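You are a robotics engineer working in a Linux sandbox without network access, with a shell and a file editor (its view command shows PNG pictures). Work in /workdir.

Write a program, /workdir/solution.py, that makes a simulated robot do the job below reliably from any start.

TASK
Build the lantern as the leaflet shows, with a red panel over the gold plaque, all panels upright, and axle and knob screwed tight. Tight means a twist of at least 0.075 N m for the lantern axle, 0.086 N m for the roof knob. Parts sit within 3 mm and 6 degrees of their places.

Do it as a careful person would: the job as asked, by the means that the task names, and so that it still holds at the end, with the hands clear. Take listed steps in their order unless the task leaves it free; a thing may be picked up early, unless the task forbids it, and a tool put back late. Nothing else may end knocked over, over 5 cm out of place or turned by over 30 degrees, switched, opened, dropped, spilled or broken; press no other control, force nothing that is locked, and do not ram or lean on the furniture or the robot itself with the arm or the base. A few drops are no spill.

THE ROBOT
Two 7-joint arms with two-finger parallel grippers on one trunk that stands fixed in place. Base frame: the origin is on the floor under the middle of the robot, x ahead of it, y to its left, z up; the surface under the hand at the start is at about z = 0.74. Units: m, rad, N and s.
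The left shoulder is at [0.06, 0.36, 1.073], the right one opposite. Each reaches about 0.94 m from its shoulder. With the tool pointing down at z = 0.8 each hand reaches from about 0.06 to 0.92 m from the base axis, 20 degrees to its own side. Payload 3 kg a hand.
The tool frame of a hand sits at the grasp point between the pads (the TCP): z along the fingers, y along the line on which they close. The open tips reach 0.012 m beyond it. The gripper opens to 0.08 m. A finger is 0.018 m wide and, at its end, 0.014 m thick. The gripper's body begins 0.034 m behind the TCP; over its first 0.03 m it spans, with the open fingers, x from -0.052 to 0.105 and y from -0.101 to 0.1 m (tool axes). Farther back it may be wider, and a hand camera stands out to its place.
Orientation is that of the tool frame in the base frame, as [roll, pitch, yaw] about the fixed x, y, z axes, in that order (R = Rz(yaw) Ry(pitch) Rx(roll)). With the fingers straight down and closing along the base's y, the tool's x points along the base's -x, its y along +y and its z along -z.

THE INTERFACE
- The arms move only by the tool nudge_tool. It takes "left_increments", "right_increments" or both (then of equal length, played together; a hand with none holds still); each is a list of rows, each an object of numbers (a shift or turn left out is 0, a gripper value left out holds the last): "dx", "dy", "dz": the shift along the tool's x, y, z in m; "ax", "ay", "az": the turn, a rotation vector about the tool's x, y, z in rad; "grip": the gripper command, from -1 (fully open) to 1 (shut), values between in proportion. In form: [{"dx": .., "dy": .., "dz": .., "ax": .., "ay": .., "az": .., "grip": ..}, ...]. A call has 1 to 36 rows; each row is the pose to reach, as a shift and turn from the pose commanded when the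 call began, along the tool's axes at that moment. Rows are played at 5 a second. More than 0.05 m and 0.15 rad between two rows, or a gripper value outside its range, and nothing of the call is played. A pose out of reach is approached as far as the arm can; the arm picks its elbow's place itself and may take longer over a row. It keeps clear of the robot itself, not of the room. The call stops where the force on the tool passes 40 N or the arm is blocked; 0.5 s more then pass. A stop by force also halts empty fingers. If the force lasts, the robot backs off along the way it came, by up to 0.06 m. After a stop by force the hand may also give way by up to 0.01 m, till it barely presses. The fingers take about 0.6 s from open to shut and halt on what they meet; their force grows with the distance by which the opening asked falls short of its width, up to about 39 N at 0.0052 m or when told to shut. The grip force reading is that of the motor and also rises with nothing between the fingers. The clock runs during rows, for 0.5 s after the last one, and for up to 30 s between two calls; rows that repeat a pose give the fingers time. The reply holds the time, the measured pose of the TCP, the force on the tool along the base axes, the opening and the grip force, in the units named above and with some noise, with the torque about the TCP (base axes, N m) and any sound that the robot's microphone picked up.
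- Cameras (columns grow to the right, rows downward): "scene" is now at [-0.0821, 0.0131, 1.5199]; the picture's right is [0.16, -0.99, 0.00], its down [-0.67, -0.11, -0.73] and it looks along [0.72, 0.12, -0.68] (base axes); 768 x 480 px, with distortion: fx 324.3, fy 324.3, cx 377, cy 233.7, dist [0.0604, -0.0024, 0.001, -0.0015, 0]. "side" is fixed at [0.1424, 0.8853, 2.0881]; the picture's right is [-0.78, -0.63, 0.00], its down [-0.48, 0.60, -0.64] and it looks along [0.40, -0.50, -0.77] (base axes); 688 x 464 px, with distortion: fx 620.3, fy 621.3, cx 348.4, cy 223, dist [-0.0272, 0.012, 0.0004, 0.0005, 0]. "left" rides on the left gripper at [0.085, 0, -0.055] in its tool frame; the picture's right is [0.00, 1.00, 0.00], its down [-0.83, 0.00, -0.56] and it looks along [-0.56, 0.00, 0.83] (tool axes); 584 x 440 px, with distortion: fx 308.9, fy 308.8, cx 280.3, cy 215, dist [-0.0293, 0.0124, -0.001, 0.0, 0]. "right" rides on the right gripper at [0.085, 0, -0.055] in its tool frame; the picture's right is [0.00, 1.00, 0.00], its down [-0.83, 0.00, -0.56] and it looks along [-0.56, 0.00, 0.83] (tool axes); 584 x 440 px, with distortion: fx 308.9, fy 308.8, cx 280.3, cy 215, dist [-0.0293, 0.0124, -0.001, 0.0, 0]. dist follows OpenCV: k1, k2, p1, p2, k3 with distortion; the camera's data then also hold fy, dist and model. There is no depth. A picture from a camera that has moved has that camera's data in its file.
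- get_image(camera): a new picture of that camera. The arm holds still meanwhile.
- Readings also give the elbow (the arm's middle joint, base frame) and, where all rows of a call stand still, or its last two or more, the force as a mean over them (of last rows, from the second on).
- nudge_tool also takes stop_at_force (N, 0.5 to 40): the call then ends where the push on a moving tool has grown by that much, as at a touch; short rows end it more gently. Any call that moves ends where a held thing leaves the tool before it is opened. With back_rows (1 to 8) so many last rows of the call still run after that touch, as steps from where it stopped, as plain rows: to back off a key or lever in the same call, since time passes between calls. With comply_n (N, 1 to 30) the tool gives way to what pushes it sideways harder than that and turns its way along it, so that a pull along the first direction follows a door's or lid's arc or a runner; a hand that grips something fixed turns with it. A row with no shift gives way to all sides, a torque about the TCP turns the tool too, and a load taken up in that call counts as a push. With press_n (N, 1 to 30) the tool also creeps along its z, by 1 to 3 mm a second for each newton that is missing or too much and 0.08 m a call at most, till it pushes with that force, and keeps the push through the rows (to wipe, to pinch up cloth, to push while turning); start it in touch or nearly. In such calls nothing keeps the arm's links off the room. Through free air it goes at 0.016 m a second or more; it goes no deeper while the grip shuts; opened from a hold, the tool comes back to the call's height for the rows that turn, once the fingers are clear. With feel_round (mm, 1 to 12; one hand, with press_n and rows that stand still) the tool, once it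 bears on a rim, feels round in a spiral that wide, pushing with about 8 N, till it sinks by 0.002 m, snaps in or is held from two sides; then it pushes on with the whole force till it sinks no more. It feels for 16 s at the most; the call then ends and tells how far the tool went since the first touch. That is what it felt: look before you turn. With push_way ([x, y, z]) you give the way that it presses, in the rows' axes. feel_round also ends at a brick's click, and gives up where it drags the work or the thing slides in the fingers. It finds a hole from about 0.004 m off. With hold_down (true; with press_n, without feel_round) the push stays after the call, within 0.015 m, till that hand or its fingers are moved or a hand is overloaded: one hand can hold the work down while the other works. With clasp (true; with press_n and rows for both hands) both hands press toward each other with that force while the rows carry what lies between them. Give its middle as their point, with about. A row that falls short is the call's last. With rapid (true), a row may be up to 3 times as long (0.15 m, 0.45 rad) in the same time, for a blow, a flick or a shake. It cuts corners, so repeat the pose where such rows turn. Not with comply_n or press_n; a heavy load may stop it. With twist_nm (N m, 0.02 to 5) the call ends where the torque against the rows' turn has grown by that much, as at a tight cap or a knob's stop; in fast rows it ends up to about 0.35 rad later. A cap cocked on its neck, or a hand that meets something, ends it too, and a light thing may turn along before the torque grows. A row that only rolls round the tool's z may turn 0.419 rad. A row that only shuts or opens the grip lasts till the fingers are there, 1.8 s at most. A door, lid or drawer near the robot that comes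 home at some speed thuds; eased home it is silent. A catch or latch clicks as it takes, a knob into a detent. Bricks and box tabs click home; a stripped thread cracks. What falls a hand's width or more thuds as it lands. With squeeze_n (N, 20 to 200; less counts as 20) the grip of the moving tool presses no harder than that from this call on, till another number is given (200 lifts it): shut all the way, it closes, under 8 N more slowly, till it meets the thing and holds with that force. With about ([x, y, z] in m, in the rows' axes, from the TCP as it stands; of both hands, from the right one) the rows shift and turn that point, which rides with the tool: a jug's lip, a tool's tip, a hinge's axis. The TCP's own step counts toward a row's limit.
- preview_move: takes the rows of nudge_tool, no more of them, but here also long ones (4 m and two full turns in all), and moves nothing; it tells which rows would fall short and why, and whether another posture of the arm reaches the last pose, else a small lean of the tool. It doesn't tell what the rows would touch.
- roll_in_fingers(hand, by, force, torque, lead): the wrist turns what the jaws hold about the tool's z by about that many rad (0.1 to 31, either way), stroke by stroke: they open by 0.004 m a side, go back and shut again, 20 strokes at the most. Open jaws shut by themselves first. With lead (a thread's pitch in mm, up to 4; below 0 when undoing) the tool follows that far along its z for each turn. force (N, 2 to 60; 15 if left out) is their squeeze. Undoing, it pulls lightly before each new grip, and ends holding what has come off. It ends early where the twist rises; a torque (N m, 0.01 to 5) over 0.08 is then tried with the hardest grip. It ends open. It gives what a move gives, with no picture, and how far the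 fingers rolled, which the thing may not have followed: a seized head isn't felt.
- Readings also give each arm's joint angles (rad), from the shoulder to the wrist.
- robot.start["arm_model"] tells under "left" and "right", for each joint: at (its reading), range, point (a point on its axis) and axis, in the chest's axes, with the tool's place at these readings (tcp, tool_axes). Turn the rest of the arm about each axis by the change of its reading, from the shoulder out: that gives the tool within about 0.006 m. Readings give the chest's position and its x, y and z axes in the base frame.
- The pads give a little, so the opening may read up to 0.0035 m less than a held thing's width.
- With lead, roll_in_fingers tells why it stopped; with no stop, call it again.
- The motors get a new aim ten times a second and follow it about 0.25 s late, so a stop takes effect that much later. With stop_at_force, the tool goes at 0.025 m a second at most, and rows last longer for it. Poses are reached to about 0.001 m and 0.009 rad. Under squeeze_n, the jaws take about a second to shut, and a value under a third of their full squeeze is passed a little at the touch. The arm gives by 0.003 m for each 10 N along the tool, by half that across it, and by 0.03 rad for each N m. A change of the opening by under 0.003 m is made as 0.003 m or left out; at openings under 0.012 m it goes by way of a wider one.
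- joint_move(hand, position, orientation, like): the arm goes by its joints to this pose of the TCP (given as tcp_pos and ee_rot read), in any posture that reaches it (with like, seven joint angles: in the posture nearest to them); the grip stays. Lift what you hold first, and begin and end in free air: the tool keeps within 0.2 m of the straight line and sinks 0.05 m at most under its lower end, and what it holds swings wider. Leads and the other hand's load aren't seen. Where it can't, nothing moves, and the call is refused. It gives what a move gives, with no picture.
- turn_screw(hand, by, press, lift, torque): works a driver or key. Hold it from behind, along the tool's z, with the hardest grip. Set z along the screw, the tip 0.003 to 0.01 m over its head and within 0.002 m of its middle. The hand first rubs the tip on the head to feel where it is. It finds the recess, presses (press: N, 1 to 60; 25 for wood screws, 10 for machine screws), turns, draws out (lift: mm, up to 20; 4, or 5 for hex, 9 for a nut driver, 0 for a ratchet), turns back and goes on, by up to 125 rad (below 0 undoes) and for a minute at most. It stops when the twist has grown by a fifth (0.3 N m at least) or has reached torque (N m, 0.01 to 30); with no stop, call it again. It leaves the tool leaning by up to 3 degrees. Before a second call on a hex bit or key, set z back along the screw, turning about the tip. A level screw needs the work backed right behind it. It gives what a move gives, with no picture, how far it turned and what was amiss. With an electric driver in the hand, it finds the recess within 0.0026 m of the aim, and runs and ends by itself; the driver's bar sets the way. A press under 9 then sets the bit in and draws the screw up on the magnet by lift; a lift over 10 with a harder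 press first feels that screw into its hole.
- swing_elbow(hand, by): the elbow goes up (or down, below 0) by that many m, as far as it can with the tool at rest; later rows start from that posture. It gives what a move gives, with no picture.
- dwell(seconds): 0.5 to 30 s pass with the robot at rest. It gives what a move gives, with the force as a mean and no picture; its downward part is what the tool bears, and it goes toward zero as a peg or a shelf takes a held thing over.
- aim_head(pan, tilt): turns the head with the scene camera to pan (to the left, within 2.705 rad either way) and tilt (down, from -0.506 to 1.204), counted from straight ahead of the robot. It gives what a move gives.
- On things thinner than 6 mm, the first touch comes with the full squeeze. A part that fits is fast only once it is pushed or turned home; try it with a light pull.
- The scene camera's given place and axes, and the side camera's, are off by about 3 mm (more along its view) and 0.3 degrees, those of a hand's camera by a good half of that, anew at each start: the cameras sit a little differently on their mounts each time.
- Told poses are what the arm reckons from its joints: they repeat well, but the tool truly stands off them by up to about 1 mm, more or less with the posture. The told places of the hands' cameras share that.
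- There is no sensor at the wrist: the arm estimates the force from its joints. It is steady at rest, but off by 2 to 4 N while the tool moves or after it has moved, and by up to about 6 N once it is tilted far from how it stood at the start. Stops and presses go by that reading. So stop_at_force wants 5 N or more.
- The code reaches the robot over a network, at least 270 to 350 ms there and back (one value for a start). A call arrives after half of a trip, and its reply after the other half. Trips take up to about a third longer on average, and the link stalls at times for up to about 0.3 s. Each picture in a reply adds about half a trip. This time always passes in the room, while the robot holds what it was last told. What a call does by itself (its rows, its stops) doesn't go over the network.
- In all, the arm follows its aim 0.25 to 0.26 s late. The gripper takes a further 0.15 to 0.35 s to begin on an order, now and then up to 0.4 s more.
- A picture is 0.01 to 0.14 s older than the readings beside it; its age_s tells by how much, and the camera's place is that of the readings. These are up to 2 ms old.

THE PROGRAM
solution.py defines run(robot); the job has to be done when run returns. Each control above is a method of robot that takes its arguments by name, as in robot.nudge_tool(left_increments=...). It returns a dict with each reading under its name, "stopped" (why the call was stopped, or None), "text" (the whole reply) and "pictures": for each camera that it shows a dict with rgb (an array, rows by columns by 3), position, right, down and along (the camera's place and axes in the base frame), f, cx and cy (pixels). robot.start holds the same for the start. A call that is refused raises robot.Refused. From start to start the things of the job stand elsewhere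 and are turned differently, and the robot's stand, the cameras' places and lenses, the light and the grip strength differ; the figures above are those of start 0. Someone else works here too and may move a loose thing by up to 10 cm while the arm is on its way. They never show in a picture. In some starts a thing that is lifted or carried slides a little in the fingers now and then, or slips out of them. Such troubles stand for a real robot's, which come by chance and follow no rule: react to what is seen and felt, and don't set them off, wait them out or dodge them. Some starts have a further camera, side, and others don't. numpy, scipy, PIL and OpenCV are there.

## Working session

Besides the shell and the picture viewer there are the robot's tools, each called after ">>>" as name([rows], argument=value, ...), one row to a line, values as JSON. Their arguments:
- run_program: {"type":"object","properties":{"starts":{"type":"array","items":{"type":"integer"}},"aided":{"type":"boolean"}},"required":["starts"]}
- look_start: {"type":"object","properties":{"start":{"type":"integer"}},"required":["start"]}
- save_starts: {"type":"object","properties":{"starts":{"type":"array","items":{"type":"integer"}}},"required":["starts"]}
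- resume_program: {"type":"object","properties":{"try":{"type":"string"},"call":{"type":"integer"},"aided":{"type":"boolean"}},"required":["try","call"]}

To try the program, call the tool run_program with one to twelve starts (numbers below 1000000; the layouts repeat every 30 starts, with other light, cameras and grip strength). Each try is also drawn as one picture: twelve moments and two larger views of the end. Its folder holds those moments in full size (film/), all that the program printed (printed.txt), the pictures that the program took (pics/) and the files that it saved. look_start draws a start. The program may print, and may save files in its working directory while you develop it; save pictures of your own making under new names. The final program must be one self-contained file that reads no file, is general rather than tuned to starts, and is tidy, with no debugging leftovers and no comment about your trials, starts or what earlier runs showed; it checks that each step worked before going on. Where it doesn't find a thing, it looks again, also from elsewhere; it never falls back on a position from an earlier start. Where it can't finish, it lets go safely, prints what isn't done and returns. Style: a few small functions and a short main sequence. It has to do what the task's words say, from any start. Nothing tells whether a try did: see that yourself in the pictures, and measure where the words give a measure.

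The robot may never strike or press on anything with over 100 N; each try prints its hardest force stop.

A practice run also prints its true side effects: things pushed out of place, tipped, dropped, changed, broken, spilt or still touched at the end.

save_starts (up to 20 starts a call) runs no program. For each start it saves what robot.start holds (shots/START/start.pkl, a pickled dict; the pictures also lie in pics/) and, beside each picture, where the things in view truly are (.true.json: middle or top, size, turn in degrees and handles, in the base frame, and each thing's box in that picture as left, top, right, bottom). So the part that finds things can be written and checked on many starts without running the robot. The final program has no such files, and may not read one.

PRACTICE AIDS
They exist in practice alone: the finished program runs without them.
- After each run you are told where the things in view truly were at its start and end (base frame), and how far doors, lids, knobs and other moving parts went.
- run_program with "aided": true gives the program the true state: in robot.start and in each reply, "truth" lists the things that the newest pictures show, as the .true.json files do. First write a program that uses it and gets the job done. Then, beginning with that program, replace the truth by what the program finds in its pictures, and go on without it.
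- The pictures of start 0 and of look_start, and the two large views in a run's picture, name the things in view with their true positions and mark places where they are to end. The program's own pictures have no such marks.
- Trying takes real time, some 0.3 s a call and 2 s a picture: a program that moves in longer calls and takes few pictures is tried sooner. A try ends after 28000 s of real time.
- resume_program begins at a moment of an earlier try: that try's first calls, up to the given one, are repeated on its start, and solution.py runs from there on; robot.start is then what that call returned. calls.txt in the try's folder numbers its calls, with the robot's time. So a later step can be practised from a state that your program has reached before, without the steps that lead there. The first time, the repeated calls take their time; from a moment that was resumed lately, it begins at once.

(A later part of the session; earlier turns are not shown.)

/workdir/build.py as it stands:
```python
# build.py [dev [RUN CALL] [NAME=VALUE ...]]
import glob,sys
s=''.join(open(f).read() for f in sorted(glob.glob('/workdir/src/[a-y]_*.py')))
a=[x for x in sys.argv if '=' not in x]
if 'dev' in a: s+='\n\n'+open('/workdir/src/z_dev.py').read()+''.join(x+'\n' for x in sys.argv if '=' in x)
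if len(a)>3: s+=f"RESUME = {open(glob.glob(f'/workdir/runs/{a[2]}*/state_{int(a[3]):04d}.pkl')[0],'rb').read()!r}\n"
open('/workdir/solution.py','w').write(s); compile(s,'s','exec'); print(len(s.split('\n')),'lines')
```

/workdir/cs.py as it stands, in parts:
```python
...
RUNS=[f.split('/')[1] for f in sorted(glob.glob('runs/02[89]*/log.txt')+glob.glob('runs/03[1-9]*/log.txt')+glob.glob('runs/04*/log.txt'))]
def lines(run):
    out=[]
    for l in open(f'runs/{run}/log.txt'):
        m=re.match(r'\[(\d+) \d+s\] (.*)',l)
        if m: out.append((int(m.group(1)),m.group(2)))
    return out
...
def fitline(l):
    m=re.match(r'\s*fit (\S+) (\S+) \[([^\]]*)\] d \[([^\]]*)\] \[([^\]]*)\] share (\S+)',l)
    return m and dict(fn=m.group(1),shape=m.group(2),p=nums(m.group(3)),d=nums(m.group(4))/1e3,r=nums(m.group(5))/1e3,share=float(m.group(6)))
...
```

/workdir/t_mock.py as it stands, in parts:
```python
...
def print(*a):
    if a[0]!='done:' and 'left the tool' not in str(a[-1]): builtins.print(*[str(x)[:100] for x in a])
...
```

```bash
cd /workdir && python build.py dev && cat t30.py && cat cs.py | head -80 && cat t59.py
```

```text
1784 lines
from hs import *
def roof_calls(run):
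    out=[]
    for l in open(f'runs/{run}/log.txt'):
        if 'height_over_seat roof_shape' in l: out.append(int(l[1:l.index(' ')]))
    return sorted(set(out))
import os
for run in sorted(os.listdir('runs')):
    if not os.path.exists(f'runs/{run}/log.txt') or run<'024': continue
    for c in roof_calls(run)[:1]:
        try: sc=scene_at(run,c+1)
        except Exception as e: print(run,'no state',e); continue
        roof=sc.things['roof']
        if not roof.seat: continue
        seat=sc.base.pose@roof.seat; v=VC(run,c); v=fingers(v,.045)
        for tilt_ in (.004,.02):
            tries=[best_fit([v],roof.shape,seat.shifted(z*Z),(.001,.001,.003,tilt_,tilt_,.02)) for z in (0,.008,.016)]
            pose,share=max(tries,key=lambda r:r[1]); b=roof.bodies[0]
            print(run,c,tilt_,'h %.1f'%(1e3*(pose.p-seat.p)[2]),'rim %.1f'%(1e3*((pose@b)[:,2].max()-(seat@b)[:,2].max())),(1e3*rotvec(pose.R@seat.R.T)).round(),'share %.2f'%share)
# cases from the logs
from hs import *
RUNS=[f.split('/')[1] for f in sorted(glob.glob('runs/02[89]*/log.txt')+glob.glob('runs/03[1-9]*/log.txt')+glob.glob('runs/04*/log.txt'))]
def lines(run):
    out=[]
    for l in open(f'runs/{run}/log.txt'):
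        m=re.match(r'\[(\d+) \d+s\] (.*)',l)
        if m: out.append((int(m.group(1)),m.group(2)))
    return out
def nums(s): return np.array([float(x) for x in re.findall(r'-?\d+\.?\d*(?:e-?\d+)?',s)])
def fitline(l):
    m=re.match(r'\s*fit (\S+) (\S+) \[([^\]]*)\] d \[([^\]]*)\] \[([^\]]*)\] share (\S+)',l)
    return m and dict(fn=m.group(1),shape=m.group(2),p=nums(m.group(3)),d=nums(m.group(4))/1e3,r=nums(m.group(5))/1e3,share=float(m.group(6)))
def takes(kind):
    """(run, name, [above call, between call], [held calls], opening)"""
    for run in RUNS:
        L=lines(run); cur=None
        for c,l in L:
            if l.startswith('> take') or l.startswith('> recover') or 'PRINT done' in l:
                if cur and len(cur['see'])>0: yield cur
                cur=None
                if l.startswith('> take') and kind in l: cur=dict(run=run,name=' '.join(l.split()[2:-1]),hand=l.split()[-1],call=c,see=[],held=[],lant=[])
            f=fitline(l)
            if cur and f:
                key={'fit_standing':'see','<genexpr>':'see','see_held':'held','see_lantern':'lant'}.get(f['fn'])
                if key and c not in [x[0] for x in cur[key]]: cur[key].append((c,f))
        if cur and cur['see']: yield cur
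import contextlib,io
def seen_groups(kind,which=(0,1),least=.45,limit=40):
    G=[]
    for t in takes(kind):
        sc=scene_at(t['run'],t['call']); part=sc.things[t['name']]
        if part.fallen or part.pose is None or part.pose.R[2,2]<.99: continue
        for k in which:
            if k>=len(t['see']): continue
            c,f=t['see'][k]
            if abs(f['p'][2]-part.pose.p[2])>.003 or norm(f['p']-part.pose.p)>.015: continue
            v=VC(t['run'],c); v=fingers(v,part.grips[0].opening); P=Pose(at(f['p'],TABLE+(part.slot[1][2] if part.slot else 0)),part.pose.R)
            P,s=fit_standing([v],part.shape,part.play,P,.002)
            if s>least: G.append(([v],P,(.002,.002,.0004,*part.play),s,f['share'],t['run'],c))
    return G[::max(1,len(G)//limit)]
def lantern_cases():
    for run in RUNS:
        name=None
        for c,l in lines(run):
            if l.startswith('> take'): name=' '.join(l.split()[2:-1])
            f=fitline(l)
            if f and f['fn']=='see_lantern': yield run,c,name,f
def lantern_case(run,c,name,f):
    """scene, masked view, logged base pose"""
    sc=scene_at(run,c); v=VC(run,c); part=sc.things[name]; B=standing(at(f['p'],TABLE),sc.base.pose.yaw+f['r'][2])
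    held=[fitline(l) for k,l in lines(run) if k==c and 'see_held' in l]
    hide=[v.tool@finger(part.width if held else .05,s) for s in(1,-1)]
    if held:
        yaw=bearing(v.tool.R[:,1])-PI/2; hide+=[standing(held[0]['p'],yaw)@b for b in part.bodies]
    return sc,v.without(*hide),B,(held[0]['p'] if held else None)
class H: pass
def held_case(run,c,name,yaw=None,off=(0,0,0),pv=0):
    h=H(); h.held=all_things()[name]; v=VC(run,c); h.pose=v.tool
    res=[]
    for g in ([h.held.grips[yaw]] if yaw is not None else h.held.grips[:2] if 'post' in name else h.held.grips[:1]):
        hold=Pose(off,turn(pv*Y))@g.inverse(); res.append((fit([v],h.held.shape,h.pose@hold,(.001,.001,.001,.004,.01,.02),h.pose)[1],hold))
    h.hold=max(res,key=lambda r:r[0])[1]; return h,v
def draw_hits(v,shape,P,sc=3,reach=2):
    pts,tg,c=map(np.concatenate,zip(*shape(P.inverse()@v.camera.p))); n,gap,w,seen=find_edges(v,P@pts,tg@P.R.T,c,reach)
    ok=(abs(gap)<1.2)&(w>.3); im=draw(v,v.rgb,(P@pts)[ok],sc); im=draw(v,v.rgb,(P@pts)[~ok&seen],sc,(255,0,255),im); return im,v.project(P@pts)
def hits_crop(v,shape,P,size,sc=3,pad=10):
    im,q=draw_hits(v,shape,P,sc); a=np.clip(q.min(0)-pad,0,None)*sc; b=(q.max(0)+pad)*sc; im=im[int(a[1]):int(b[1]),int(a[0]):int(b[0])][::-1,::-1]
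    w,h=size; k=min(w/im.shape[1],h/im.shape[0]); im=cv2.resize(im,None,fx=k,fy=k,interpolation=cv2.INTER_AREA)[:h,:w]; o=np.zeros((h,w,3),np.uint8); o[:im.shape[0],:im.shape[1]]=im; return o
# replay of see / see_held for every take
from cs import *
import sys
shares=[]
_bf=best_fit
import cs,dv
def spy(*a,**k):
    r=_bf(*a,**k); shares.append(r[1]); return r
dv.best_fit=spy
def one(t):
    sc=scene_at(t['run'],t['call']); part=sc.things[t['name']]
    if part.fallen or len(t['see'])<2 or part.pose is None or part.pose.R[2,2]<.99 or norm(part.pose.p-t['see'][0][1]['p'])>.02: return None
    out=dict(run=t['run'],name=t['name'],c=t['see'][0][0],sh=[]); P=[]; part.least=0
    for k,reach in ((0,.004),(1,.002)):
        v=VC(t['run'],t['see'][k][0]); h=H(); h.look=lambda:v; h.hiding=lambda:[v.tool@finger(part.grips[0].opening,s) for s in(1,-1)]
        shares.clear(); see(sc,h,part,reach); P.append(part.pose); out['sh'].append(tuple(shares))
    g=min(part.grips,key=lambda g:norm(rotvec((part.pose@g).R.T@v.tool.R)))
    out['d']=(P[1]@g.p-P[0]@g.p)@v.tool.R*1e3; out['old']=[f['share'] for c,f in t['see'][:2]]
    out['held']=[]
    offset=v.tool.inverse()@(part.pose@g.p)
    for c,f in t['held'][:1]:
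        v=VC(t['run'],c); h=H(); h.pose=v.tool; h.held=part; h.hold=g.inverse()
        shares.clear(); see_held(h,v); out['held'].append((c,shares[0],max(shares[1:]),f['share'],*((h.hold@g.p)*1e3),*((h.hold.p-g.inverse().p)*1e3)[:2]))
    return out
if __name__=='__main__':
    from multiprocessing import Pool
    for kind in sys.argv[1:]:
        R=[r for r in Pool(2).map(one,list(takes(kind))) if r]; pc=lambda a,q=(0,5,50):np.percentile(a,q,axis=0).round(2)
        Hh=np.array([h for r in R for h in r['held']])
        print(kind,len(R),'above',pc([max(r['sh'][0]) for r in R]),'between',pc([max(r['sh'][1]) for r in R]),'held',pc(Hh[:,1:3].max(1)))
        print('   |d| x',pc([abs(r['d'][0]) for r in R],(50,90,100)),'y',pc([abs(r['d'][1]) for r in R],(50,90,100)),' held grip',np.median(Hh[:,4:7],0).round(2),'foot',np.median(Hh[:,7:9],0).round(2),'sd',(np.median(abs(Hh[:,7:9]-np.median(Hh[:,7:9],0)),0)*1.48).round(2))
        for r in R:
            if max(r['sh'][0])<.55 or max(r['sh'][1])<.5 or norm(r['d'][:2])>1.2 or any(max(h[1:3])<.55 or h[2]>h[1]+.08 or norm(np.array(h[7:9]))>2.2 for h in r['held']):
                print('     ',r['run'][4:],r['name'],r['c'],np.round(r['sh'],2).ravel(),'d',r['d'].round(1),*[np.round(h,2) for h in r['held']])
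```

```bash
cd /workdir && cat t_mock.py; cat t43.py; ls runs
```

```text
# kinematic mock: catches python errors and counts rows.  t_mock.py DROP_RATE N...
import sys; RATE=float(sys.argv.pop(1))
src=open('t_plan.py').read().split("def P(")[0]; exec(src)
import inspect, builtins, collections
MOST=99; TRUE={}; STAT=collections.Counter()
def where(): return [f.function for f in inspect.stack()[3:9]]
class Mock:
    class Refused(Exception): pass
    def __init__(s,n):
        s.start=pickle.load(open(f'shots/{n}/start.pkl','rb')); s.r=dict(s.start); s.t=0; s.n=0; s.pics=0; s.dice=np.random.default_rng(n)
        s.mount={h:s.pose(h).inverse()@View(s.start['pictures'][h]).camera for h in('left','right')}
    def pose(s,h): return Pose(s.r[h+'_tcp_pos'],Rotation.from_euler('xyz',s.r[h+'_ee_rot']).as_matrix())
    def get_image(s,camera):
        p=dict(s.start['pictures'][camera]); s.pics+=1
        if camera in s.mount: c=s.pose(camera)@s.mount[camera]; p.update(position=c.p,right=c.R[:,0],down=c.R[:,1],along=c.R[:,2])
        return dict(s.r,pictures={camera:p})
    def dwell(s,seconds): s.t+=seconds; return dict(s.r,stopped=None)
    def nudge_tool(s,**k):
        h='left' if 'left_increments' in k else 'right'; rows=k[h+'_increments']; P0=last=s.pose(h); assert 1<=len(rows)<=36; s.n+=1
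        H=[x for x in SC.hands if x.name==h][0]; O=[x for x in SC.hands if x is not H][0]; w=H.side*H.angles[6]; dist=0; said=set(); st=inspect.stack(); fn=[f.function for f in st]
        hts=relief([t for t in SC.others(SC.busy) if t.name!='leaflet']); s.r['stopped']=None
        def say(k,*a):
            if k not in said: said.add(k); builtins.print('  ',k,h,*a,fn[3:9])
        for r in rows:
            P=P0@Pose([r.get(a,0) for a in('dx','dy','dz')],turn([r.get(a,0) for a in('ax','ay','az')]))
            assert norm(P.p-last.p)<=.05 and norm(rotvec(P.R@last.R.T))<=.15,(norm(P.p-last.p),norm(rotvec(P.R@last.R.T))); dist+=norm(P.p-last.p); last=P; w=H.twist(P,w)
            if abs(w+H.side*PI/4)>2.86: say('wrist out',round(w,2))
            if H.bend(P)<-.52: say('bent',P.p,round(H.bend(P),2))
            if H.stretch(P)>.7194 and 'look_over' not in fn: say('stretched',P.p)
            if 'grip' in r: s.r[h+'_opening']=(1-r['grip'])*.04
            pts=np.vstack(H.body(P,s.r[h+"_opening"]))
            if (pts[:,2]<hts[cells(pts)]-.002).any() and 'drag' not in fn: say('hits',P.p,[t.name for t in SC.others(SC.busy) if (pts[:,2]<relief([t])[cells(pts)]-.002).any()])
            gap=norm(pts[:,None]-np.vstack(O.body(O.pose,O.opening))).min()
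            if gap<.012: say('hands meet',P.p,round(gap,3))
            if H.held and 'carry' in fn and s.dice.random()<RATE/25*.3**STAT[H.held.name] and STAT['drops']<MOST and not (H.held.name in('roof','lamp')):
                part=H.held; STAT[part.name]+=1; STAT['drops']+=1; gapm=distance_to(relief(SC.others(part))>0)
                for _ in range(1000):
                    mid=at(P.p+s.dice.normal(0,.06,3),TABLE); R=turn(s.dice.uniform(0,7)*Z)@turn(PI/2*X)@turn((s.dice.uniform(0,7) if 'panel' not in part.name else 0)*Z)
                    T=at_rest(part,Pose(mid,R)@Pose(-part.middle)); c=cells(T@part.points)
                    if gapm[c].min()>0 and SC.table_edge[c].min()>0: break
                TRUE[part.name]=T; s.r[h+'_opening']=0; s.r['stopped']='the held thing left the tool'; builtins.print('  drop',part.name,mid.round(2)); break
        s.t+=.9+(dist/.025 if 'stop_at_force' in k else len(rows)/5)
        if st[3].function=='take' and st[2].function=='shut': s.r[h+'_opening']=st[3].frame.f_locals['grip'].width
        s.r[h+'_tcp_pos']=P.p; s.r[h+'_ee_rot']=Rotation.from_matrix(P.R).as_euler('xyz'); s.r[h+'_joint angles']=[0]*6+[w*H.side]
        if 'drag' in fn and 'touch' in fn: s.r['stopped']='changed by'; s.r[h+'_tcp_pos']=P.p+.012*Z; STAT['drags']+=1
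        return dict(s.r)
    def joint_move(s,hand,position,orientation,like):
        s.t+=5; builtins.print('  joint_move',hand,np.round(position,2),where()); s.r[hand+'_tcp_pos']=position; s.r[hand+'_ee_rot']=orientation; s.r[hand+'_joint angles']=[0]*6+[like[6]]; return dict(s.r,stopped=None)
    def roll_in_fingers(s,**k): s.t+=k['by']*4; return dict(s.r,**{'fingers rolled':k['by']})
def see_lantern(*a): pass
def best_fit(views,shape,pose,*a,**k):
    fit(views,shape,pose,*a,reaches=(2,)); return pose,.8
def fit_knob(views,knob,middle): return (Pose(at(knob.pose.p,TABLE+.0122),turn(bearing(knob.pose.R[:,2])*Z)@LYING) if knob.pose.R[2,2]<.7 else standing(at(knob.pose.p,TABLE))),.8
def fit_any_way(scene,views,part,poses,flips=0): return poses[0],.8
def hunt(views,clues,part,places):
    if part.name in TRUE: part.pose=TRUE.pop(part.name)
    return part.pose
def survey(scene,all_round=False):
    for hand,spot in sorted(zip(scene.hands,LOOKOUTS[0]),key=lambda m:abs(m[0].pose.p[1])-abs(m[1][1])): scene.cross(hand,hand.within_reach(Pose((*spot,1.12),down(0,.35))),None if hand.held else .08)
    return [h.look() for h in scene.hands]
STEPS=[(a,b,survey if 'finding' in a else c) for a,b,c in STEPS]
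_S=Scene
def print(*a):
    if a[0]!='done:' and 'left the tool' not in str(a[-1]): builtins.print(*[str(x)[:100] for x in a])
for n in map(int,sys.argv[1:]):
    Scene=_S; SC=setup(n); m=Mock(n); SC.robot=m; STAT.clear()
    for h in SC.hands: h.robot=m
    Scene=lambda r:SC
    t=time.time(); run(m); print(n,'calls',m.n,'pics',m.pics,'sim time',round(m.t),'cpu',round(time.time()-t),'drops',STAT['drops'],'drags',STAT['drags'])
from cs import *
for kind in sys.argv[1:]:
    G=seen_groups(kind); print(kind,len(G),'share new %.2f old %.2f'%(np.mean([g[3] for g in G]),np.mean([g[4] for g in G])))
    G=[g[:3] for g in G]
    if kind=='post':
        def sh(eye,k):
            parts = flanks(eye, k[0], 0.014, 0.13, 24, LIGHTER) + [near_rim(eye, k[0], k[5], 8, LIGHTER)]
            for groove in SIXTHS[::2]:
                ends, inner = (groove + 0.45, groove + 1.644), k[3] * heading(groove + PI / 3) + k[4] * Z
                parts += [arc(k[1], k[4], 5, ANY, *ends)] + [edge(inner, at(k[1] * heading(a), k[4]), 3) for a in ends]
                for s in (1, -1):
                    lip = k[0] * heading(groove + s * k[2])
                    if unit(eye[:2]) @ unit(heading(groove + s * .244)[:2]) > 0.4: parts.append(edge(lip + 0.014 * Z, lip + 0.127 * Z, 12, s * LIGHTER))
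            return parts
        gfit(G,sh,[.0116,.0108,.244,.0054,.139,.012],[.001,.001,.05,.001,.0002,.001])
    if kind=='lamp': gfit(G,lambda eye,k:flanks(eye,k[0],0,.02,5)+[near_rim(eye,k[0],0,16),far_rim(eye,k[0],k[1],20),near_rim(eye,k[0],k[1],10),arc(k[2],k[1],12,LIGHTER)],[.027,.0203,.0075],[.001]*3)
    if kind=='drum': gfit(G,lambda eye,k:[near_rim(eye,k[0],z,14,s*GOLDEN) for z,s in((0,-1),(k[1],1),(k[2],-1),(k[3],1))]+flanks(eye,k[0],.005,.064,10)+[far_rim(eye,k[0],k[3],14)],[.0287,.005,.0644,.07],[.001]*4)
    if kind=='panel': gfit(G,lambda eye,k:silhouette(eye,box(k[0],k[1],0,k[2]),.004,ANY),[.0375,.0025,.123],[.001]*3)
    if kind=='roof':
        def sh(eye,k):
            ribs=[edge(at(0.025*heading(a),k[0])+side,at(0.1*heading(a),k[1])+side,8,-s*REDDER) for a in SIXTHS for s in(1,-1) for side in [s*k[2]*heading(a+PI/2)]]
            return ribs+outline(ring(k[3],k[4],6),12,-REDDER)+[arc(k[5],k[7],10,LIGHTER),arc(k[6],k[7],20)]
        gfit(G,sh,[.033,.0163,.0019,.1117,.0127,.0042,.015,.055],[.001]*8)
    if kind=='axle':
        def sh(eye,k):
            shoulder=[arc(k[0],0.041,6,ANY,bearing(eye)+first,bearing(eye)+first+0.75) for first in(1.6,-2.35)]
            return shoulder+flanks(eye,k[0],0.012,0.04,4)+flanks(eye,k[1],0.045,0.185,16)+[far_rim(eye,k[2],k[3],14)]
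        gfit(G,sh,[.0068,.00375,.0028,.1875],[.001]*4)
003_start0
004_start0
005_start4
006_start4
007_start30
007_start31
007_start32
007_start33
007_start34
007_start35
008_start4
009_start4
010_start4
011_start4
012_start4
013_start4
014_start4
015_start4
016_start4
017_start4
018_start4
019_start4
020_start4
021_start22
022_start4
023_start36
023_start42
023_start48
023_start49
024_start37
024_start43
024_start51
024_start55
025_start60
025_start61
025_start62
025_start63
025_start65
025_start66
025_start68
025_start69
026_start60
027_start70
027_start71
027_start72
027_start73
028_start102
028_start76
028_start79
028_start90
029_start106
029_start109
029_start120
029_start132
030_start0
031_start107
031_start117
031_start91
031_start98
032_start139
032_start150
032_start152
032_start162
033_start183
033_start185
033_start189
033_start194
034_start60
```

```bash
cd /workdir && (timeout 500 python t_mock.py 0.5 1 2 3 4 5 6 7 8 > tmp/mock.txt 2>&1 &) ; cat > t65.py <<'E'
# knob, roof, block, comb shares with the new edges
from cs import *
for run in RUNS:
    L=lines(run); out=[]
    for c,l in L:
        f=fitline(l)
        if f and f['shape'] in('knob_shape',): out.append((c,f['fn'],f['p'],f['share']))
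    if out: print(run,[(c,fn,s) for c,fn,p,s in out][:14])
E
python t65.py; cat hs.py; sed -n '/^\[.*> take knob/,$p' runs/033_start194/log.txt | cut -c1-200 | head -90
```

```text
028_start102 [(44, '<genexpr>', 0.34), (44, '<genexpr>', 0.27), (44, '<genexpr>', 0.29), (44, '<genexpr>', 0.19), (44, '<genexpr>', 0.32), (44, '<genexpr>', 0.23), (44, '<genexpr>', 0.4), (44, '<genexpr>', 0.33), (44, '<genexpr>', 0.6), (44, '<genexpr>', 0.29), (44, '<genexpr>', 0.5), (44, '<genexpr>', 0.28), (44, '<genexpr>', 0.4), (44, '<genexpr>', 0.3)]
028_start76 [(33, 'fit_standing', 0.6), (35, 'fit_standing', 0.63), (38, 'see_held', 0.59), (38, 'see_held', 0.8)]
028_start79 [(39, '<genexpr>', 0.43), (39, '<genexpr>', 0.44), (39, '<genexpr>', 0.69), (39, '<genexpr>', 0.26), (39, '<genexpr>', 0.4), (39, '<genexpr>', 0.37), (39, '<genexpr>', 0.4), (39, '<genexpr>', 0.34), (39, '<genexpr>', 0.36), (39, '<genexpr>', 0.35), (39, '<genexpr>', 0.3), (39, '<genexpr>', 0.3), (39, '<genexpr>', 0.29), (39, '<genexpr>', 0.28)]
028_start90 [(23, 'fit_standing', 0.71), (25, 'fit_standing', 0.83), (30, 'see_held', 0.58), (30, 'see_held', 0.58), (37, 'fit_standing', 0.72), (39, 'fit_standing', 0.36), (43, 'see_held', 0.46), (43, 'see_held', 0.46)]
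029_start106 [(316, 'fit_standing', 0.53), (316, 'fit_standing', 0.51), (318, 'fit_standing', 0.48), (318, 'fit_standing', 0.53), (323, 'see_held', 0.43), (323, 'see_held', 0.78), (330, 'fit_standing', 0.64), (330, 'fit_standing', 0.62), (332, 'fit_standing', 0.61), (332, 'fit_standing', 0.61), (336, 'see_held', 0.56), (336, 'see_held', 0.56), (344, 'height_over_seat', 0.59), (344, 'height_over_seat', 0.61)]
029_start109 [(339, 'fit_standing', 0.65), (339, 'fit_standing', 0.73), (341, 'fit_standing', 0.66), (341, 'fit_standing', 0.64), (345, 'see_held', 0.72), (345, 'see_held', 0.69), (352, 'fit_standing', 0.49), (352, 'fit_standing', 0.49), (354, 'fit_standing', 0.75), (354, 'fit_standing', 0.72), (357, 'see_held', 0.74), (357, 'see_held', 0.74), (365, 'fit_standing', 0.59), (365, 'fit_standing', 0.59)]
029_start120 [(21, 'fit_standing', 0.86), (21, 'fit_standing', 0.84), (23, 'fit_standing', 0.56), (23, 'fit_standing', 0.55), (27, 'see_held', 0.49), (27, 'see_held', 0.49)]
029_start132 [(20, 'fit_standing', 0.75), (20, 'fit_standing', 0.75), (22, 'fit_standing', 0.6), (22, 'fit_standing', 0.54), (26, 'see_held', 0.52), (26, 'see_held', 0.52)]
031_start107 [(91, 'fit_standing', 0.86), (91, 'fit_standing', 0.84), (93, 'fit_standing', 0.49), (93, 'fit_standing', 0.48), (97, 'see_held', 0.44), (97, 'see_held', 0.44)]
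031_start91 [(22, 'fit_standing', 0.73), (22, 'fit_standing', 0.73), (24, 'fit_standing', 0.55), (24, 'fit_standing', 0.57), (30, 'see_held', 0.51), (30, 'see_held', 0.7)]
032_start150 [(22, 'fit_standing', 0.77), (22, 'fit_standing', 0.79), (24, 'fit_standing', 0.47), (24, 'fit_standing', 0.49), (56, '<genexpr>', 0.65), (56, '<genexpr>', 0.37), (56, '<genexpr>', 0.31), (56, '<genexpr>', 0.25), (56, '<genexpr>', 0.3), (56, '<genexpr>', 0.3), (56, '<genexpr>', 0.36), (56, '<genexpr>', 0.38), (56, '<genexpr>', 0.31), (56, '<genexpr>', 0.37)]
032_start152 [(20, 'fit_standing', 0.75), (20, 'fit_standing', 0.75), (22, 'fit_standing', 0.5), (22, 'fit_standing', 0.5), (55, '<genexpr>', 0.75), (55, '<genexpr>', 0.34), (55, '<genexpr>', 0.37), (55, '<genexpr>', 0.3), (55, '<genexpr>', 0.33), (55, '<genexpr>', 0.33), (55, '<genexpr>', 0.26), (55, '<genexpr>', 0.31), (55, '<genexpr>', 0.38), (55, '<genexpr>', 0.35)]
032_start162 [(20, 'fit_standing', 0.73), (20, 'fit_standing', 0.73), (22, 'fit_standing', 0.51), (22, 'fit_standing', 0.51), (54, '<genexpr>', 0.47), (54, '<genexpr>', 0.35), (54, '<genexpr>', 0.42), (54, '<genexpr>', 0.33), (54, '<genexpr>', 0.45), (54, '<genexpr>', 0.43), (54, '<genexpr>', 0.31), (54, '<genexpr>', 0.74), (54, '<genexpr>', 0.36), (54, '<genexpr>', 0.54)]
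033_start183 [(21, 'fit_standing', 0.8), (21, 'fit_standing', 0.8), (23, 'fit_standing', 0.51), (23, 'fit_standing', 0.54), (27, 'see_held', 0.42), (27, 'see_held', 0.45)]
033_start185 [(21, 'fit_standing', 0.53), (21, 'fit_standing', 0.54), (23, 'fit_standing', 0.84), (23, 'fit_standing', 0.85), (55, 'closely', 0.42), (55, 'closely', 0.29), (55, 'closely', 0.39), (55, 'closely', 0.33), (55, 'closely', 0.36), (55, 'closely', 0.29), (55, 'closely', 0.25), (55, 'closely', 0.29), (55, 'closely', 0.28), (55, 'closely', 0.33)]
033_start189 [(33, 'fit_standing', 0.85), (33, 'fit_standing', 0.85), (35, 'fit_standing', 0.74), (35, 'fit_standing', 0.74), (39, 'see_held', 0.0), (39, 'see_held', 0.03), (68, 'closely', 0.38), (68, 'closely', 0.38), (68, 'closely', 0.37), (68, 'closely', 0.21), (68, 'closely', 0.28), (68, 'closely', 0.26), (68, 'closely', 0.25), (68, 'closely', 0.31)]
033_start194 [(33, 'fit_standing', 0.85), (33, 'fit_standing', 0.85), (35, 'fit_standing', 0.77), (35, 'fit_standing', 0.75), (39, 'see_held', 0.67), (39, 'see_held', 0.66), (375, 'fit_standing', 0.7), (375, 'fit_standing', 0.7), (377, 'fit_standing', 0.5), (377, 'fit_standing', 0.49), (381, 'see_held', 0.52), (381, 'see_held', 0.52), (388, 'fit_standing', 0.49), (388, 'fit_standing', 0.5)]
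# scene_at(run, call): a Scene with the state saved at or before this call
from dv import *
class Fake:
    def __init__(s,n=0): s.start=pickle.load(open(f'/workdir/shots/{n}/start.pkl','rb'))
def scene_at(run,call):
    f=[f for f in sorted(glob.glob(f'/workdir/runs/{run}*/state_*.pkl')) if int(f[-8:-4])<=call][-1]; st=pickle.load(open(f,'rb')); sc=Scene(Fake())
    for k,(p,slot,seat) in st['things'].items(): t=sc.things[k]; t.pose=p and Pose(*p); t.slot=slot; t.seat=seat and Pose(*seat); t.play,t.fallen=st['more'][k]
    if st['edge'] is not None:
        un=lambda b:np.unpackbits(b)[:GRID[...,0].size].reshape(GRID.shape[:2])>0
        top=un(st['edge']); sc.table_edge=distance_to(~top)+.01*top; sc.bare=un(st['bare'])
    sc.plaque_known=st['plaque']; return sc
def fingers(v,opening=.08): return v.without(*[v.tool@finger(opening,s) for s in(1,-1)])
def views_of(run,calls):
    out=[]
    for c in calls:
        v=VC(run,c); out.append(v if 'scene' in picname(run,c) else fingers(v))
    return out
def plan_pic(sc,part=None,marks=(),k=3):
    im=np.dstack([(sc.table_edge>0)*90+sc.bare*60]*3).astype(np.uint8); h=relief(sc.others(part)); im[h>0]=np.c_[(h[h>0]-.74)*1200,255-(h[h>0]-.74)*1200,0*h[h>0]+80].clip(0,255)
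    if part: im[relief([part])>0]=(0,0,255)
    for m in marks: im[cells(m[None])]=(255,255,255)
    return cv2.resize(im[20:200,30:-30][::-1,::-1].copy(),None,fx=k,fy=k,interpolation=0)
[31 84s] > take knob left
[32 91s] nudge l 22  [0.6581, 0.1432, 0.8109] F [0.1, -0.2, -0.9] o 0.0447 0.1 q [-0.1  0.7  0.4  1.9 -0.4  0.7  1.5] 
[33 91s] pic left
[33 91s]   fit fit_standing knob_shape [0.6503 0.1336 0.7522] d [ 1.   0.4 -0. ] [-0.  0. 10.] share 0.85
[33 91s]   fit fit_standing knob_shape [0.6503 0.1336 0.7522] d [ 1.   0.4 -0. ] [-0.  0.  8.] share 0.85
[34 95s] nudge l 2 {'stop_at_force': 10} [0.6584, 0.1431, 0.7559] F [0.7, 0.0, 1.0] o 0.0447 0.1 q [-0.   0.8  0.4  1.8 -0.5  0.6  1.5] 
[35 95s] pic left
[35 95s]   fit fit_standing knob_shape [0.6505 0.1336 0.7526] d [0.2 0.  0.4] [ 0. -0.  4.] share 0.77
[35 95s]   fit fit_standing knob_shape [0.6507 0.1335 0.7526] d [ 0.4 -0.   0.4] [ 0. -0. 10.] share 0.75
[36 98s] nudge l 1 {'squeeze_n': 200} [0.6584, 0.1435, 0.7563] F [-0.1, 0.1, 2.5] o 0.025 36.2 q [-0.   0.8  0.4  1.8 -0.5  0.6  1.5] 
[37 106s] nudge l 35  [0.7516, 0.4784, 0.8481] F [0.8, -1.0, -3.3] o 0.025 36.8 q [-0.5  0.8  0.4  1.6 -0.4  0.9  0.6] 
[38 112s] nudge l 25  [0.5576, 0.6702, 0.7763] F [0.6, -0.7, -0.8] o 0.025 37.1 q [-1.   0.7  0.4  2.  -0.5  0.5  0.1] 
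[39 112s] pic left
[39 112s]   fit see_held knob_shape [0.5463 0.6661 0.7726] d [ 0.7  0.3 -0.3] [-1.  1.  0.] share 0.67
[39 112s]   fit see_held knob_shape [0.5464 0.6661 0.7725] d [ 0.8  0.3 -0.3] [-0.  1.  0.] share 0.66
[40 117s] nudge l 17 {'stop_at_force': 6} [0.5565, 0.6689, 0.7561] F [-0.6, 0.7, 0.5] o 0.025 37.2 q [-0.9  0.7  0.4  2.  -0.5  0.5  0.1] 
[41 118s] nudge l 1  [0.5563, 0.6686, 0.7549] F [-0.5, 0.8, 0.9] o 0.0409 0.0 q [-0.9  0.7  0.4  2.  -0.5  0.5  0.1] 
[42 120s] nudge l 2  [0.5557, 0.6682, 0.825] F [-0.6, 0.1, -1.5] o 0.0409 0.1 q [-1.   0.5  0.5  2.1 -0.4  0.6  0.1] 
[42 120s] > drag base
[43 124s] nudge l 15  [0.4203, 0.499, 1.1204] F [0.7, -0.6, -0.4] o 0.0409 0.1 q [-1.  -0.6  0.5  2.5  0.3  1.3 -0.6] 
[44 132s] nudge r 21  [0.8146, -0.0094, 0.7892] F [-0.2, 0.5, -1.3] o 0.0 0.0 q [ 0.4  1.2  0.   1.   0.   0.7 -0.1] 
[45 136s] nudge r 20 {'stop_at_force': 6} [0.8156, -0.0089, 0.7782] F [0.2, 0.2, -1.8] o 0.0 0.1 q [ 0.4  1.2  0.   0.9 -0.   0.7 -0.1] stopped in row 15 (right hand): the force on the tool changed by
[46 141s] nudge r 24  [0.5772, -0.0007, 0.8092] F [-0.4, 1.3, -2.7] o 0.0 0.0 q [ 0.6  0.6 -0.   2.1 -0.   0.1  0.1] 
[46 141s] > survey
[47 145s] nudge r 13  [0.6604, -0.2008, 1.1201] F [0.2, 1.3, -0.9] o 0.0796 0.0 q [ 0.3  0.5 -0.1  1.3  0.1  1.8  0.2] 
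[48 149s] nudge l 11  [0.6601, 0.2805, 1.1195] F [-0.7, 0.7, 0.0] o 0.08 0.1 q [-0.6  0.6  0.9  1.3 -0.3  1.8  0.4] 
[49 149s] pic left
[50 149s] pic right
[51 149s] pic scene
[51 149s]   search ['base'] [ 0.632 -0.006  0.74 ] yaw 2.63 score 0.98
[51 149s]   fit fit_standing base_shape [ 0.6317 -0.0057  0.7396] d [-0.3  0.3 -0.4] [  0.   0. -56.] share 0.87
[51 149s]   fit fit_standing base_shape [ 0.6317 -0.0057  0.7396] d [ 3.7 -3.7 -0.4] [  0.   0. -56.] share 0.86
[51 149s]   search ['roof'] [0.808 0.302 0.74 ] yaw 0.87 score 0.90
[51 149s]   fit fit_standing roof_shape [0.8085 0.3053 0.74  ] d [0.5 3.3 0. ] [  0.  -0. 266.] share 0.88
[51 149s]   fit fit_standing roof_shape [0.8085 0.3053 0.7401] d [-0.7  0.2  0.1] [ 0. -0.  2.] share 0.89
[51 149s]   search [] [0.592 0.378 0.74 ] yaw -0.09 score 0.82
[51 149s]   fit fit_standing block_shape [0.5927 0.3768 0.7397] d [ 0.7 -1.2 -0.3] [-0.  0. 33.] share 0.81
[51 149s]   fit fit_standing block_shape [0.5928 0.3768 0.7397] d [-0.9  0.1 -0.3] [-0. -0. -3.] share 0.81
[51 149s]   search [] [ 0.676 -0.27   0.74 ] yaw -1.22 score 0.64
[51 149s]   fit fit_standing comb_shape [ 0.673  -0.27    0.7399] d [-3.  -0.  -0.1] [  0.  -0. -43.] share 0.73
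[51 149s]   fit fit_standing comb_shape [ 0.6731 -0.27    0.74  ] d [-0.1  0.3 -0. ] [ 0. -0. -1.] share 0.73
[51 149s]   search ['leaflet'] [ 0.996 -0.234  0.74 ] yaw 0.00 score 0.88
[51 149s]   search ['drum'] [ 0.56  -0.534  0.74 ] yaw 0.00 score 0.54
[51 149s]   fit fit_standing drum_shape [ 0.5597 -0.5549  0.7404] d [ -0.3 -20.9   0.4] [ 0. -0.  0.] share 0.54
[51 149s]   fit fit_standing drum_shape [ 0.5596 -0.5556  0.7401] d [-0.4 -1.3  0.1] [-0.  0.  0.] share 0.53
[51 149s]   search ['lamp'] [0.668 0.602 0.74 ] yaw 0.00 score 0.91
[51 149s]   fit fit_standing lamp_shape [0.671  0.6056 0.7401] d [3.  3.6 0.1] [ 0.  0. -0.] share 0.86
[51 149s]   fit fit_standing lamp_shape [0.6711 0.6059 0.74  ] d [-0.9  0.7  0.1] [ 0. -0. -0.] share 0.86
[51 149s]   search ['knob'] [0.556 0.662 0.74 ] yaw 0.00 score 0.89
[51 149s]   knob [0.5425 0.6606 0.7522] [0.91 0.42 0.  ] share 0.73
[51 149s] PRINT done: bringing the base within reach
[51 149s]   plan axle left [0.    0.    0.168] 0.0075 twists -0.14 0.01 stretch 0.429 0.594 cost 0.1 0.0 lean 0.00 [ 0.6317 -0.0057  0.764 ] 0.0s
[51 149s] > take axle left
[52 157s] nudge r 11  [0.4196, -0.5, 1.1207] F [0.0, 2.5, -2.3] o 0.0796 0.1 q [ 0.1 -0.6 -0.4  2.5 -0.2  1.2 -0.2] 
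[53 161s] nudge l 8  [0.5642, 0.271, 0.9927] F [0.4, -0.1, -1.6] o 0.0258 0.1 q [-1.1 -0.   1.2  2.3  0.   0.9 -0.2] 
[54 161s] pic left
[54 161s]   fit fit_standing axle_shape [0.5663 0.2707 0.7601] d [ 1.9 -0.   0.1] [-0.  0.  0.] share 0.64
[54 161s]   fit fit_standing axle_shape [0.5664 0.2707 0.7601] d [ 2.  -0.   0.1] [-0.  0.  0.] share 0.64
[55 165s] nudge l 3 {'stop_at_force': 10} [0.5663, 0.2701, 0.9282] F [-0.2, -0.7, 1.3] o 0.0258 0.1 q [-0.9  0.3  1.1  2.3 -0.4  0.7  0.1] 
[56 165s] pic left
[56 165s]   fit fit_standing axle_shape [0.5658 0.2706 0.7602] d [-0.5 -0.1  0.1] [-0. -0.  0.] share 0.74
[56 165s]   fit fit_standing axle_shape [0.5657 0.2706 0.7603] d [-0.7 -0.   0.1] [-0.  0.  0.] share 0.74
[57 167s] nudge l 1 {'squeeze_n': 200} [0.5664, 0.2702, 0.9284] F [-0.1, -0.5, 1.1] o 0.0073 37.3 q [-0.9  0.3  1.1  2.3 -0.4  0.7  0.1] 
[58 173s] nudge l 26  [0.6315, -0.0058, 0.9587] F [-0.8, 0.1, -0.9] o 0.0073 37.1 q [-0.2  0.7  0.9  1.6 -0.6  1.1  0.4] 
[59 173s] pic left
[59 173s]   fit see_held axle_shape [ 0.6313 -0.0067  0.7908] d [ 0.3 -0.2 -0.1] [-1. -2.  0.] share 0.80
[59 173s]   fit see_held axle_shape [ 0.6313 -0.0067  0.7909] d [ 0.4 -0.2  0.1] [-2. -4.  1.] share 0.81
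[59 173s]   fit see_lantern base_shape [ 0.6327 -0.0055  0.7402] d [1.  0.2 0.2] [-0.  0. -1.] share 1.00
[60 175s] nudge l 1  [0.6328, -0.0061, 0.9506] F [0.1, 0.8, -0.2] o 0.0073 37.0 q [-0.2  0.7  0.9  1.6 -0.6  1.1  0.4] 
[61 177s] nudge l 6 {'stop_at_force': 8} [0.6329, -0.0055, 0.9335] F [-1.7, 0.9, 4.0] o 0.0073 37.0 q [-0.1  0.8  0.9  1.6 -0.7  1.1  0.4] 
[62 179s] nudge l 1  [0.6329, -0.0054, 0.9335] F [-0.3, 0.1, 0.3] o 0.0232 0.0 q [-0.1  0.8  0.9  1.6 -0.7  1.1  0.4] 
[63 180s] nudge l 2  [0.6338, -0.0054, 1.0013] F [0.6, 0.2, -1.5] o 0.0232 0.0 q [-0.2  0.7  0.9  1.6 -0.6  1.2  0.3] 
[64 183s] nudge l 5  [0.632, -0.0063, 0.9739] F [-0.1, -0.1, -0.3] o 0.0503 0.0 q [-0.1  0.7  0.9  1.6 -0.6  1.1  0.3] 
[65 183s] pic left
[66 187s] nudge l 14  [0.6327, -0.0054, 0.9746] F [-0.4, 0.0, 0.0] o 0.0503 0.1 q [-0.3  0.9  1.2  1.6 -0.8  1.2 -1.1] 
[67 187s] pic left
[67 187s]   fit see_lantern base_shape [ 0.6333 -0.0056  0.7403] d [ 0.6 -0.1  0.3] [ 0.  0. -1.] share 0.94
[67 187s]   fit fit_axle axle_shape [ 0.6334 -0.0054  0.7648] d [0.1 0.2 2.8] [ 1. -2.  0.] share 0.82
[67 187s] > screw axle
[68 190s] nudge l 5  [0.6333, -0.0062, 0.9781] F [0.4, 0.9, -0.9] o 0.0503 0.0 q [-0.3  0.9  1.1  1.6 -0.8  1.2 -1.1] 
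[69 190s] pic left
[70 194s] nudge l 14  [0.6332, -0.0067, 0.9774] F [-1.6, 1.1, -0.5] o 0.0503 0.0 q [-0.2  0.7  0.9  1.6 -0.6  1.1  0.3] 
[71 194s] pic left
[71 194s]   fit height_over_seat axle_shape [ 0.6331 -0.0055  0.7651] d [-0.2  0.1  3.1] [-0.  0. -0.] share 0.80
[71 194s]   fit height_over_seat axle_shape [ 0.6331 -0.0055  0.7652] d [-0.2  0.1 -4.8] [-0.  0. -0.] share 0.82
[71 194s]   fit height_over_seat axle_shape [ 0.6331 -0.0052  0.7741] d [-0.2  0.4 -3.9] [ 1. -0. -0.] share 0.43
[71 194s]   fit height_over_seat axle_shape [ 0.6329 -0.0052  0.7814] d [-0.4  0.4 -5.6] [1. 1. 0.] share 0.37
[71 194s]   fit height_over_seat axle_shape [ 0.6329 -0.0052  0.8   ] d [-0.4  0.4  4. ] [1. 0. 0.] share 0.30
[72 198s] nudge l 8  [0.6333, -0.0045, 0.9768] F [-0.1, 0.5, -1.3] o 0.0232 0.1 q [-0.2  0.8  1.   1.6 -0.7  1.2 -0.4] 
[73 201s] nudge l 1 {'stop_at_force': 10} [0.6333, -0.0063, 0.9335] F [0.0, -0.6, 0.2] o 0.0232 0.1 q [-0.2  0.8  1.   1.6 -0.8  1.1 -0.4] 
```

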